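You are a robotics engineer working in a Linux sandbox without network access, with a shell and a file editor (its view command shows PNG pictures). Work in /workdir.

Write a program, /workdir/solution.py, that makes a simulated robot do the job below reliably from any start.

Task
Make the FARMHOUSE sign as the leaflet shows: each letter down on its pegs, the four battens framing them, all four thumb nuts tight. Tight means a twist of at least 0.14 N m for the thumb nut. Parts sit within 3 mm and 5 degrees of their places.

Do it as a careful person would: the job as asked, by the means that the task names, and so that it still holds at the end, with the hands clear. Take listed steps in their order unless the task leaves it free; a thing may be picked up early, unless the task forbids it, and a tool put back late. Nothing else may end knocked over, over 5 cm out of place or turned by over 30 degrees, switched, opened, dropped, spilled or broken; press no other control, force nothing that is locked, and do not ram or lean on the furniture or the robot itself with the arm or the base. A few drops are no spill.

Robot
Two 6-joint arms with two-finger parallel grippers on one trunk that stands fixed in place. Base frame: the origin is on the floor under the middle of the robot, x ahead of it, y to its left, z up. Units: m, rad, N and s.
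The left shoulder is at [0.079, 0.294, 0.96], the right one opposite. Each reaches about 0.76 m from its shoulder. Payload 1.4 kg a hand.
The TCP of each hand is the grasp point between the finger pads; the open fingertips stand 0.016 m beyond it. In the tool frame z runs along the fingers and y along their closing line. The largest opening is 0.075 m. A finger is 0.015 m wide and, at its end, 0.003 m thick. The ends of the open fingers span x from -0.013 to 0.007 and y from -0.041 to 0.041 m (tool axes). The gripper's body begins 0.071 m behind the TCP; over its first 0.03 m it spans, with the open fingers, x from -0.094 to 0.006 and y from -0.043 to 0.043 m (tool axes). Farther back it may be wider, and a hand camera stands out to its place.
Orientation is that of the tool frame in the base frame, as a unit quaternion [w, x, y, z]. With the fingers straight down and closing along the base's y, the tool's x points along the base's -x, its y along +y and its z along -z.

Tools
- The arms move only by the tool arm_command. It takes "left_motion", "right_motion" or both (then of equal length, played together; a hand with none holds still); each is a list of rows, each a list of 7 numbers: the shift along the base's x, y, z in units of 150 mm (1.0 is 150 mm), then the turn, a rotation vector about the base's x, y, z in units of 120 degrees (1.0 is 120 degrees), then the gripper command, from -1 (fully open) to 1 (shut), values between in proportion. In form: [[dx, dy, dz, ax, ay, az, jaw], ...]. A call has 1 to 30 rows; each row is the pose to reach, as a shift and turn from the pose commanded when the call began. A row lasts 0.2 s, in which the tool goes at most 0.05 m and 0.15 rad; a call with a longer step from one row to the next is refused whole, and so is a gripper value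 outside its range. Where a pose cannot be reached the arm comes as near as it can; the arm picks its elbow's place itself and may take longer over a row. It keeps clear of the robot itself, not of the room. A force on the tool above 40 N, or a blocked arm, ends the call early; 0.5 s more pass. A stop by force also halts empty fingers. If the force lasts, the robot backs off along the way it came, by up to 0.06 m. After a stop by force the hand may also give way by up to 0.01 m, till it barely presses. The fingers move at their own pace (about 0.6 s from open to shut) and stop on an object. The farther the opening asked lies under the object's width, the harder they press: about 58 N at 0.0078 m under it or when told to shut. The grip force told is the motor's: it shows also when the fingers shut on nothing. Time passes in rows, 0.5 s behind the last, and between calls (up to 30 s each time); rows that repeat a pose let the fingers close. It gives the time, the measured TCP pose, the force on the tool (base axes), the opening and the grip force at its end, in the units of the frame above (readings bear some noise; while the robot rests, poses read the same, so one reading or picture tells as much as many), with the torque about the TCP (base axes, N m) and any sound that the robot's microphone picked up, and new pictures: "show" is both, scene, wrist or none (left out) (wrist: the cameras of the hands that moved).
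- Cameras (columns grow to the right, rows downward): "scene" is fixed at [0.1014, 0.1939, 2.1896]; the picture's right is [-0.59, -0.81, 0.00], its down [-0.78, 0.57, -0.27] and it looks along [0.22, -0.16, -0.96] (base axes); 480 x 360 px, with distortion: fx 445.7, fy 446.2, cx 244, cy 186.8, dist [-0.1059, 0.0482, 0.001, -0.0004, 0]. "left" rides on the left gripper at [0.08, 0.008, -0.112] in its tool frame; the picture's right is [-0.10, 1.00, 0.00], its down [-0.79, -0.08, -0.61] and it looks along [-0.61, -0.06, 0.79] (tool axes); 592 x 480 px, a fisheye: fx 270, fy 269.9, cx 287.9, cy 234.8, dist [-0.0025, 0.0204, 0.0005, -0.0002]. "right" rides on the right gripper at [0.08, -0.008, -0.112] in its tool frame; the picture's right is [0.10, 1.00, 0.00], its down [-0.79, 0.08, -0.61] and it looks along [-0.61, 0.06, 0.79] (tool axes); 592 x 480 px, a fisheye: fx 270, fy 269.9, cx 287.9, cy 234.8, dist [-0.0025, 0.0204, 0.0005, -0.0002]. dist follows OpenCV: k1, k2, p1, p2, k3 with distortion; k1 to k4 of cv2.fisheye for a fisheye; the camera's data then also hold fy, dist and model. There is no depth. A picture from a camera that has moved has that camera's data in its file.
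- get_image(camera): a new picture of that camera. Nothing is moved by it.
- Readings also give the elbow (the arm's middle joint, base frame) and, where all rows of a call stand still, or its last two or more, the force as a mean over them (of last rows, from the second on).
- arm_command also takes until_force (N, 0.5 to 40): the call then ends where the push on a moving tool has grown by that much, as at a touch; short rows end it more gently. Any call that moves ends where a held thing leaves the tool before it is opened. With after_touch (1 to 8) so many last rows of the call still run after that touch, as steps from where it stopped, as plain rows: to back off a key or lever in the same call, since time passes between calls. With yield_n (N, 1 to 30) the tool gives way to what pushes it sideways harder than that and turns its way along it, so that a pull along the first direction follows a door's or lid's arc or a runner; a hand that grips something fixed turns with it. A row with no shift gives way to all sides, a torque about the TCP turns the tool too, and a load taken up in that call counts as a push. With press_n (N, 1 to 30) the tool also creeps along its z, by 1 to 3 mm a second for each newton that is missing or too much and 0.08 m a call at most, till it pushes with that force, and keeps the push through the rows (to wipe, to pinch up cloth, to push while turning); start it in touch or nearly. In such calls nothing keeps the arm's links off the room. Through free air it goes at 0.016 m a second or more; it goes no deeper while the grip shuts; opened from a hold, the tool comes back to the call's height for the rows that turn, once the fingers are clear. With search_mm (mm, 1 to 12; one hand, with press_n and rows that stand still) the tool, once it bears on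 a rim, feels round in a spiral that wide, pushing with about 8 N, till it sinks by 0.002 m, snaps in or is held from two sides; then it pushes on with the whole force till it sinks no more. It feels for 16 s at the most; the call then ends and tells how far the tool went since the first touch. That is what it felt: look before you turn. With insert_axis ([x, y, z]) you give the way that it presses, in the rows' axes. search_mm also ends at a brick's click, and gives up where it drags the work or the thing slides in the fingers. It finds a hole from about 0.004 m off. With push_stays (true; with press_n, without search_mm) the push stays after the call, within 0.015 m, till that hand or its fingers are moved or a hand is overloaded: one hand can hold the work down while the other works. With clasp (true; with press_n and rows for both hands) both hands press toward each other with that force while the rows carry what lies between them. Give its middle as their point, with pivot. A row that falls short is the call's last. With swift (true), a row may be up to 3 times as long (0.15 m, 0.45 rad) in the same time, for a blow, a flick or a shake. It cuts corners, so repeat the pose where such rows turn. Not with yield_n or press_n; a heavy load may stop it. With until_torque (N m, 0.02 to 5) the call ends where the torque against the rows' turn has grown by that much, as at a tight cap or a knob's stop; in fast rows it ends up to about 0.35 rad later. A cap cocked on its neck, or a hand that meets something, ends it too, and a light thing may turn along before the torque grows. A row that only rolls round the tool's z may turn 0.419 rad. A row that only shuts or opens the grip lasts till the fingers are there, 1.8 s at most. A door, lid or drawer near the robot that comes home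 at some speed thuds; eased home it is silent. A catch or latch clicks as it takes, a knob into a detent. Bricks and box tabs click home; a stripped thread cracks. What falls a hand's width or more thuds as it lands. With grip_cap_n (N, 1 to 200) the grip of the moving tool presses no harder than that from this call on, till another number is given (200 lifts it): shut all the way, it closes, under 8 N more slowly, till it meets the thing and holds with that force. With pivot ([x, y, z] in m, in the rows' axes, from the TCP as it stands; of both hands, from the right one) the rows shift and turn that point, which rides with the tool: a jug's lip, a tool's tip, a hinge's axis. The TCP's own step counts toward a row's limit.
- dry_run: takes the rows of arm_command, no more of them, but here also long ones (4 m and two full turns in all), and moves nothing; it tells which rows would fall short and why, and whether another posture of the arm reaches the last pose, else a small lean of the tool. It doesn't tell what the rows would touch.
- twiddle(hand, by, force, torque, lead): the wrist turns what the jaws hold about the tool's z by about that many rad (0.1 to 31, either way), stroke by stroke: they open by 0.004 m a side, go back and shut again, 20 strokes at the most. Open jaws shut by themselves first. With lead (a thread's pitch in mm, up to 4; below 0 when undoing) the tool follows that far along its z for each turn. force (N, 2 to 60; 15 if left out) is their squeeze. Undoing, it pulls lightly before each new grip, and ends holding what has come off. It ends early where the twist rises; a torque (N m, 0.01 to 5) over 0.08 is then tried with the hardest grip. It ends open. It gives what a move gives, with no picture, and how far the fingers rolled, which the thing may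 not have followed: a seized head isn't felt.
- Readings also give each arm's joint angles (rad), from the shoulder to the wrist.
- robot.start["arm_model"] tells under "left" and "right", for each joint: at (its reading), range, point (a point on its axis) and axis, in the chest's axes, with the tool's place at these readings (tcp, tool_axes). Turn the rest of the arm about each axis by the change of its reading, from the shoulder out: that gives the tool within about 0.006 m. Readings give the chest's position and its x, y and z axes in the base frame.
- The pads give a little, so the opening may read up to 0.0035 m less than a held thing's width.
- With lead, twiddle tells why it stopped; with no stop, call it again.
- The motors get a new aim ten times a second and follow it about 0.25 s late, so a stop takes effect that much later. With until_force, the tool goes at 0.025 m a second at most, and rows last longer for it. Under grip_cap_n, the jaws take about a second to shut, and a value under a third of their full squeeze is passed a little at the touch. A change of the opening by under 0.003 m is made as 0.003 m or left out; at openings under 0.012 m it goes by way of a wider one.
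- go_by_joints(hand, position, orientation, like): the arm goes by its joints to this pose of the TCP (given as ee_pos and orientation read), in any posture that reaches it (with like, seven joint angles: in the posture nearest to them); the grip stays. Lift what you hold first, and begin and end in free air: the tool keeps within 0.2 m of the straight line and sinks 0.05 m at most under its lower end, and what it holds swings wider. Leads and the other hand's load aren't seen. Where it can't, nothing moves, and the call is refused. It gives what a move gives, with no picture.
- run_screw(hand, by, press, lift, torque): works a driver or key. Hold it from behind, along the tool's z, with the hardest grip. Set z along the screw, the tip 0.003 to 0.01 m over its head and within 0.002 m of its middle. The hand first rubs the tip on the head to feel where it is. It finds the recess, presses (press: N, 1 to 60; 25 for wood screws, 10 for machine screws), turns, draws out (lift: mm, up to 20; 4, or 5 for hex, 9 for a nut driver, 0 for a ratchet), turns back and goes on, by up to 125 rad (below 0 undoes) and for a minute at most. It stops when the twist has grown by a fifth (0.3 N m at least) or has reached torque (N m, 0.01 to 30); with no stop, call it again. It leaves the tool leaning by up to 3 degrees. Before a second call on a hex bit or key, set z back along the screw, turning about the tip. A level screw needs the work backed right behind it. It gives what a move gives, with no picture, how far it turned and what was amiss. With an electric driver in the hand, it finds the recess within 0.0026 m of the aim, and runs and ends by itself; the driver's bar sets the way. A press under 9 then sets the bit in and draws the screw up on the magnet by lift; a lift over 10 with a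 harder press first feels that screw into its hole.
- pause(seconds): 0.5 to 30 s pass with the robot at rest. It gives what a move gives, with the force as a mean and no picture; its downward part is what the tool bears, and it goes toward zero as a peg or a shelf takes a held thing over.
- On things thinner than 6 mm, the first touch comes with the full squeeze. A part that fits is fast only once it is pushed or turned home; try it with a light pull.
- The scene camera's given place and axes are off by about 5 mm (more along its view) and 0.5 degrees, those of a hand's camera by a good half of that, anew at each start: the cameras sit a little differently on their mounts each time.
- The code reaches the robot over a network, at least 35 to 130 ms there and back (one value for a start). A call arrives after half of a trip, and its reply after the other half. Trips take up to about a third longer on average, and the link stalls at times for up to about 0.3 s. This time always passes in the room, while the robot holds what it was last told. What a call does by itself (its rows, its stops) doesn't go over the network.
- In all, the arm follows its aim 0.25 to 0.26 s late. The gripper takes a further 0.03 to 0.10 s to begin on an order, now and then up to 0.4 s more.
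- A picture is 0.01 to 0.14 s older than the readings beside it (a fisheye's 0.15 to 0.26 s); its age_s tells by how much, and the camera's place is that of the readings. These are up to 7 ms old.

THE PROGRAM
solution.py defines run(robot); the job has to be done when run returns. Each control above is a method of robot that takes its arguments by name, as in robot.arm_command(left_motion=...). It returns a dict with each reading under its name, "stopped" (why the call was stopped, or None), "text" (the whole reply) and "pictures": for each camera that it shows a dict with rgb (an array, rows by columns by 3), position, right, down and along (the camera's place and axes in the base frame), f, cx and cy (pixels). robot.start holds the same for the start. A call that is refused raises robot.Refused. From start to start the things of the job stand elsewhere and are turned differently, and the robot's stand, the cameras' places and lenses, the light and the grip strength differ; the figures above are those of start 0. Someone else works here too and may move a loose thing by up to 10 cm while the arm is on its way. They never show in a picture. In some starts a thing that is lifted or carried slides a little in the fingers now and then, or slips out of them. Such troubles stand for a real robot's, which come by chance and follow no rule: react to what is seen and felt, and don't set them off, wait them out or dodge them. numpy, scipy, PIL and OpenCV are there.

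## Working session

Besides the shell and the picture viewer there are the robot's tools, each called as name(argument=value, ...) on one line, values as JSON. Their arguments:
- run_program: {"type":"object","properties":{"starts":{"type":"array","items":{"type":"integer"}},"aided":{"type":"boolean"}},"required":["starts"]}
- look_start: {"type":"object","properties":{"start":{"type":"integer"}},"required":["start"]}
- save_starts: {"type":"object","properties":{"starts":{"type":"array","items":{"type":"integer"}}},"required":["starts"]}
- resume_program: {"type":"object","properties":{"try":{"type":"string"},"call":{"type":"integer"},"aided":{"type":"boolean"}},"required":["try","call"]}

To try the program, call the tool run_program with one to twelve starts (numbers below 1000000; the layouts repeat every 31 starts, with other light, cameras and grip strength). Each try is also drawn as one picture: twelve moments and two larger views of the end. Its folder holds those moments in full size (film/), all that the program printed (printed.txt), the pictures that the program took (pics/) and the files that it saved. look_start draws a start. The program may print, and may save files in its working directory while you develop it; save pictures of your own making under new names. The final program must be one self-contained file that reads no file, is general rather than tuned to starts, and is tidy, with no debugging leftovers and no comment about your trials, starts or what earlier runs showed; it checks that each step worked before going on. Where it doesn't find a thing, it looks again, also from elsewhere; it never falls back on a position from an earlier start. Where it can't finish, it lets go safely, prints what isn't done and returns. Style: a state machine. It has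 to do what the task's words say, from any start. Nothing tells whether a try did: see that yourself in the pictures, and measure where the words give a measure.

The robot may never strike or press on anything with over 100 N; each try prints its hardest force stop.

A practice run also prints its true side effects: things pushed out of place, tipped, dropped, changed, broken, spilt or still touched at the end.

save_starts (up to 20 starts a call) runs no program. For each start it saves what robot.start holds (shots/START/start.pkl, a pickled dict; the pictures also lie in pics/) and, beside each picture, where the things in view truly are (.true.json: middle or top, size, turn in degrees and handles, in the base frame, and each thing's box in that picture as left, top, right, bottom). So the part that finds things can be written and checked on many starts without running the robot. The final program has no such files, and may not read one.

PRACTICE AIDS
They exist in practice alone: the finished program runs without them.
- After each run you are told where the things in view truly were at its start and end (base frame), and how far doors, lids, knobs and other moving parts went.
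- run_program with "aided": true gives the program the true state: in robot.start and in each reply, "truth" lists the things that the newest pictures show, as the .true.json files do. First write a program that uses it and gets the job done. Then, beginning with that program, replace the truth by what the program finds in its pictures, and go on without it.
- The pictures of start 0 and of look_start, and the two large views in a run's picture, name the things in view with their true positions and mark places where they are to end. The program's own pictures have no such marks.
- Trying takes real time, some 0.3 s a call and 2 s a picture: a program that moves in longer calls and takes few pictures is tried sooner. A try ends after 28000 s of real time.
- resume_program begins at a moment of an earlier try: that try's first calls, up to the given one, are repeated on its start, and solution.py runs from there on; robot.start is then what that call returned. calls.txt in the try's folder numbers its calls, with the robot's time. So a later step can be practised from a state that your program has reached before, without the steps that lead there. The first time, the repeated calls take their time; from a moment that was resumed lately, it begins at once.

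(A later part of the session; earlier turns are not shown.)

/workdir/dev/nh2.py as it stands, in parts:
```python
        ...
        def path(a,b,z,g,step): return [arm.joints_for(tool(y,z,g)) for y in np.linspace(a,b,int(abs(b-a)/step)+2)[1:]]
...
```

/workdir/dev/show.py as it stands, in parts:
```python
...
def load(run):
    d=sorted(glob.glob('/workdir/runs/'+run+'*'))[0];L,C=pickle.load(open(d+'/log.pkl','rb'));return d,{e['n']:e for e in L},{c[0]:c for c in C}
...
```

View /workdir/runs/035_start177/film.png

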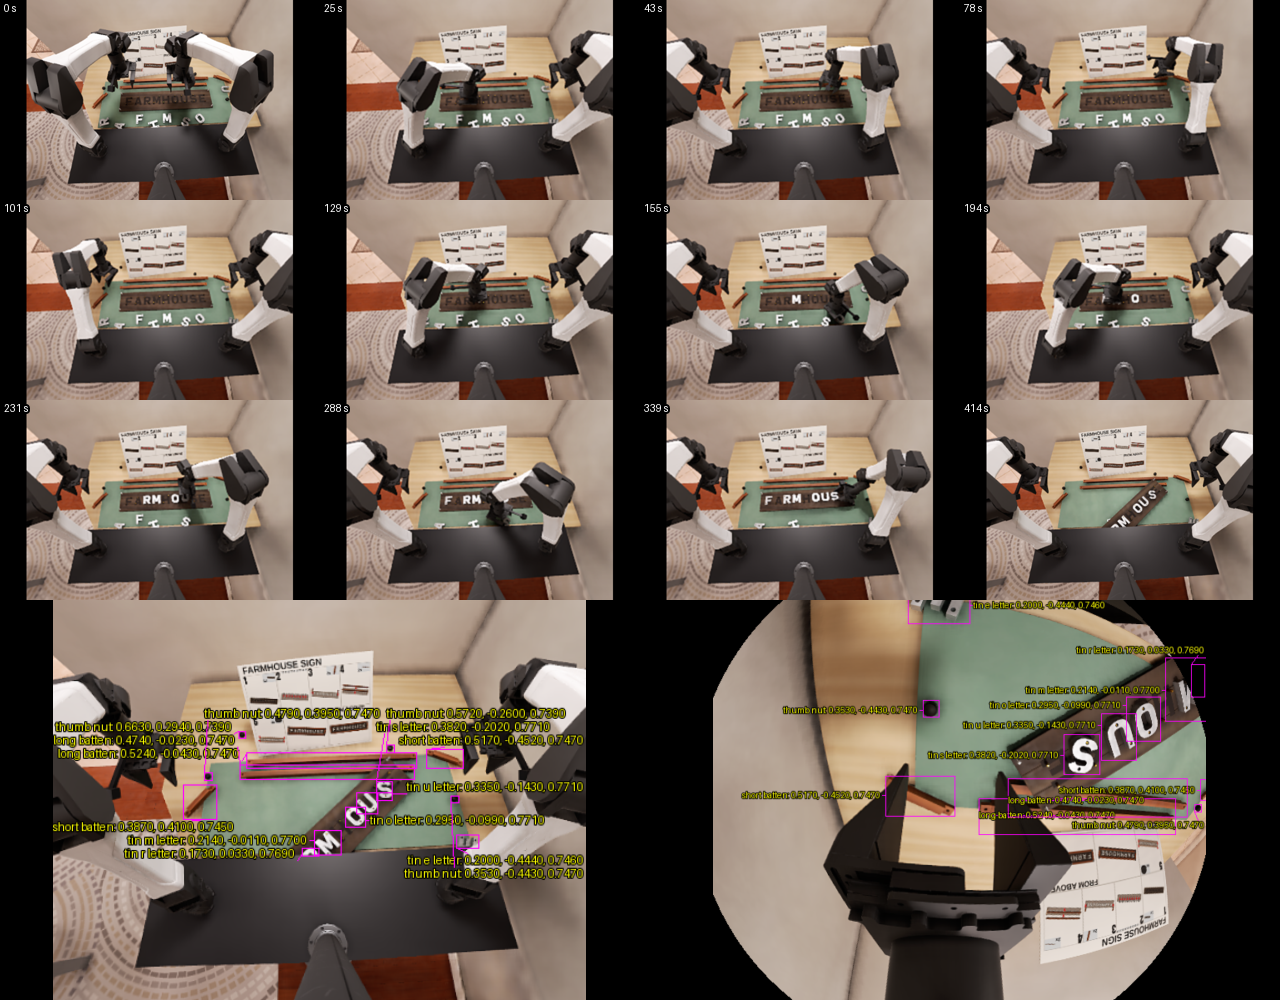

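View /workdir/runs/035_start175/film.png

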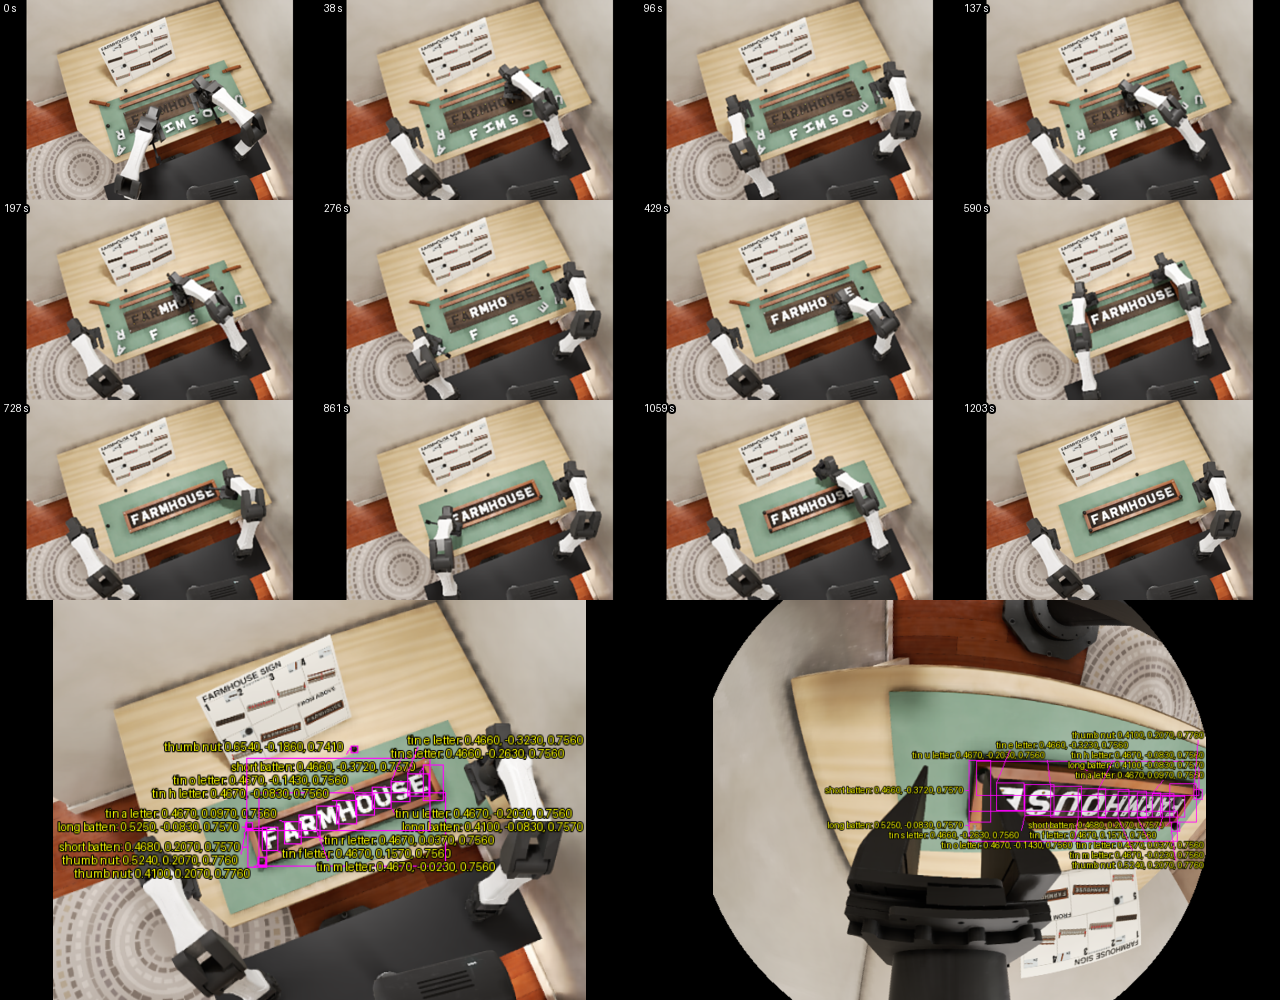

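```bash
cd /workdir; cat > dev/pp.py <<'E'
import sys,glob,os,cv2,numpy as np,json
d=glob.glob('/workdir/runs/'+sys.argv[1])[0]
fs=sorted((f for f in glob.glob(d+'/pics/*.png') if not os.path.basename(f).startswith('000')),key=lambda f:int(os.path.basename(f).split('_')[0]))
ns=[int(l.split()[0]) for l in open(d+'/calls.txt') if 'get_image' in l];F=dict(zip(ns,fs[-len(ns):]))
a,b,cols,s=int(sys.argv[2]),int(sys.argv[3]),int(sys.argv[4]),float(sys.argv[5]);ims=[]
for n in [n for n in ns if a<=n<=b][::int(sys.argv[6]) if len(sys.argv)>6 else 1]:
    im=cv2.resize(cv2.imread(F[n]),None,fx=s,fy=s,interpolation=cv2.INTER_AREA);cv2.putText(im,'%d %s'%(n,os.path.basename(F[n])[-9:-4]),(5,20),0,.6,(0,255,255),2);ims.append(im)
    j=json.load(open(F[n][:-3]+'json'));print(n,np.round(j['position'],3),np.round(j['along'],2))
ims+=[ims[0]*0]*(-len(ims)%cols);cv2.imwrite('/workdir/v/o.png',np.vstack([np.hstack(ims[i:i+cols]) for i in range(0,len(ims),cols)]))
E
python3 dev/pp.py 035_start177 190 282 4 0.75; cp v/o.png v/o1.png; tail -260 runs/035_start175/calls.txt | awk '{printf "%s:%s ", $1, substr($4,1,3)}'; echo; python3 dev/pp.py 035_start175 540 751 8 0.4 2
```

```text
193 [ 0.188 -0.187  0.917] [ 0.19  0.4  -0.9 ]
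195 [ 0.193 -0.183  0.903] [ 0.17  0.39 -0.9 ]
208 [ 0.219 -0.138  0.927] [-0.03  0.07 -1.  ]
210 [ 0.223 -0.142  0.912] [-0.05  0.1  -0.99]
216 [ 0.223 -0.143  0.92 ] [-0.02  0.09 -1.  ]
219 [ 0.354 -0.212  0.927] [ 0.1  -0.06 -0.99]
221 [ 0.353 -0.208  0.916] [ 0.09 -0.09 -0.99]
223 [ 0.354 -0.207  0.919] [ 0.1  -0.08 -0.99]
225 [ 0.354 -0.206  0.921] [ 0.08 -0.08 -0.99]
231 [ 0.348 -0.206  0.929] [ 0.1  -0.09 -0.99]
260 [ 0.253 -0.142  0.966] [ 0.68  0.17 -0.71]
492:arm 493:arm 494:get 495:get 496:arm 497:arm 498:get 499:arm 500:get 501:arm 502:get 503:arm 504:get 505:arm 506:get 507:arm 508:get 509:arm 510:arm 511:get 512:arm 513:arm 514:get 515:dry 516:dry 517:dry 518:dry 519:arm 520:arm 521:arm 522:get 523:arm 524:get 525:arm 526:arm 527:arm 528:arm 529:get 530:arm 531:arm 532:get 533:arm 534:get 535:arm 536:get 537:arm 538:arm 539:arm 540:arm 541:arm 542:arm 543:arm 544:arm 545:arm 546:arm 547:arm 548:arm 549:arm 550:arm 551:arm 552:arm 553:get 554:dry 555:dry 556:dry 557:dry 558:arm 559:arm 560:arm 561:get 562:arm 563:get 564:arm 565:arm 566:arm 567:arm 568:get 569:arm 570:get 571:arm 572:get 573:arm 574:get 575:arm 576:arm 577:arm 578:arm 579:arm 580:arm 581:arm 582:arm 583:arm 584:arm 585:arm 586:arm 587:arm 588:arm 589:arm 590:get 591:arm 592:arm 593:get 594:dry 595:dry 596:dry 597:dry 598:arm 599:arm 600:get 601:arm 602:get 603:arm 604:arm 605:arm 606:arm 607:get 608:arm 609:get 610:arm 611:get 612:arm 613:arm 614:arm 615:arm 616:arm 617:arm 618:get 619:dry 620:dry 621:dry 622:dry 623:arm 624:arm 625:get 626:arm 627:get 628:arm 629:arm 630:arm 631:arm 632:get 633:arm 634:get 635:arm 636:get 637:arm 638:get 639:arm 640:get 641:arm 642:get 643:arm 644:arm 645:arm 646:arm 647:arm 648:arm 649:arm 650:arm 651:arm 652:arm 653:arm 654:arm 655:arm 656:arm 657:arm 658:arm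 659:arm 660:get 661:arm 662:arm 663:arm 664:arm 665:arm 666:arm 667:arm 668:get 669:arm 670:arm 671:get 672:arm 673:arm 674:get 675:arm 676:arm 677:get 678:arm 679:arm 680:get 681:arm 682:get 683:arm 684:arm 685:get 686:arm 687:arm 688:get 689:arm 690:arm 691:get 692:arm 693:arm 694:get 695:arm 696:get 697:arm 698:arm 699:get 700:arm 701:arm 702:get 703:arm 704:arm 705:get 706:arm 707:arm 708:get 709:arm 710:get 711:arm 712:arm 713:get 714:arm 715:arm 716:get 717:arm 718:arm 719:get 720:arm 721:arm 722:get 723:arm 724:get 725:arm 726:arm 727:get 728:arm 729:arm 730:get 731:arm 732:arm 733:get 734:arm 735:arm 736:get 737:arm 738:get 739:arm 740:arm 741:get 742:arm 743:arm 744:get 745:arm 746:arm 747:get 748:arm 749:arm 750:get 751:arm 
553 [0.43  0.455 0.809] [ 0.42 -0.9  -0.09]
563 [0.39  0.306 0.866] [ 0.75  0.16 -0.64]
570 [0.314 0.155 0.892] [ 0.68  0.35 -0.65]
574 [0.316 0.154 0.88 ] [ 0.68  0.36 -0.64]
593 [0.6   0.283 0.799] [ 0.43 -0.9  -0.07]
602 [0.584 0.267 0.789] [ 0.59 -0.81 -0.06]
609 [0.348 0.416 0.782] [ 0.43 -0.9  -0.1 ]
618 [0.387 0.426 0.808] [ 0.18 -0.98 -0.1 ]
627 [0.344 0.36  0.869] [ 0.53 -0.54 -0.65]
634 [0.432 0.154 0.895] [ 0.69  0.36 -0.63]
638 [0.432 0.152 0.887] [ 0.69  0.37 -0.63]
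642 [0.431 0.154 0.879] [ 0.68  0.36 -0.64]
668 [ 0.464 -0.196  0.887] [ 0.93  0.07 -0.35]
674 [ 0.584 -0.313  0.804] [ 0.43  0.9  -0.12]
680 [ 0.514 -0.232  0.806] [ 0.93  0.32 -0.15]
685 [ 0.505 -0.162  0.806] [ 0.97 -0.19 -0.15]
691 [ 0.527 -0.264  0.805] [ 0.82  0.55 -0.15]
696 [ 0.445 -0.193  0.888] [ 0.94  0.07 -0.35]
702 [ 0.582 -0.314  0.8  ] [ 0.43  0.9  -0.12]
708 [ 0.512 -0.231  0.806] [ 0.93  0.32 -0.15]
713 [ 0.507 -0.161  0.806] [ 0.97 -0.19 -0.15]
719 [ 0.528 -0.264  0.805] [ 0.82  0.56 -0.14]
724 [ 0.443 -0.192  0.889] [ 0.93  0.07 -0.36]
730 [ 0.582 -0.312  0.806] [ 0.43  0.9  -0.12]
736 [ 0.51  -0.23   0.806] [ 0.93  0.32 -0.15]
741 [ 0.506 -0.16   0.806] [ 0.97 -0.19 -0.15]
747 [ 0.528 -0.263  0.806] [ 0.82  0.56 -0.15]
```

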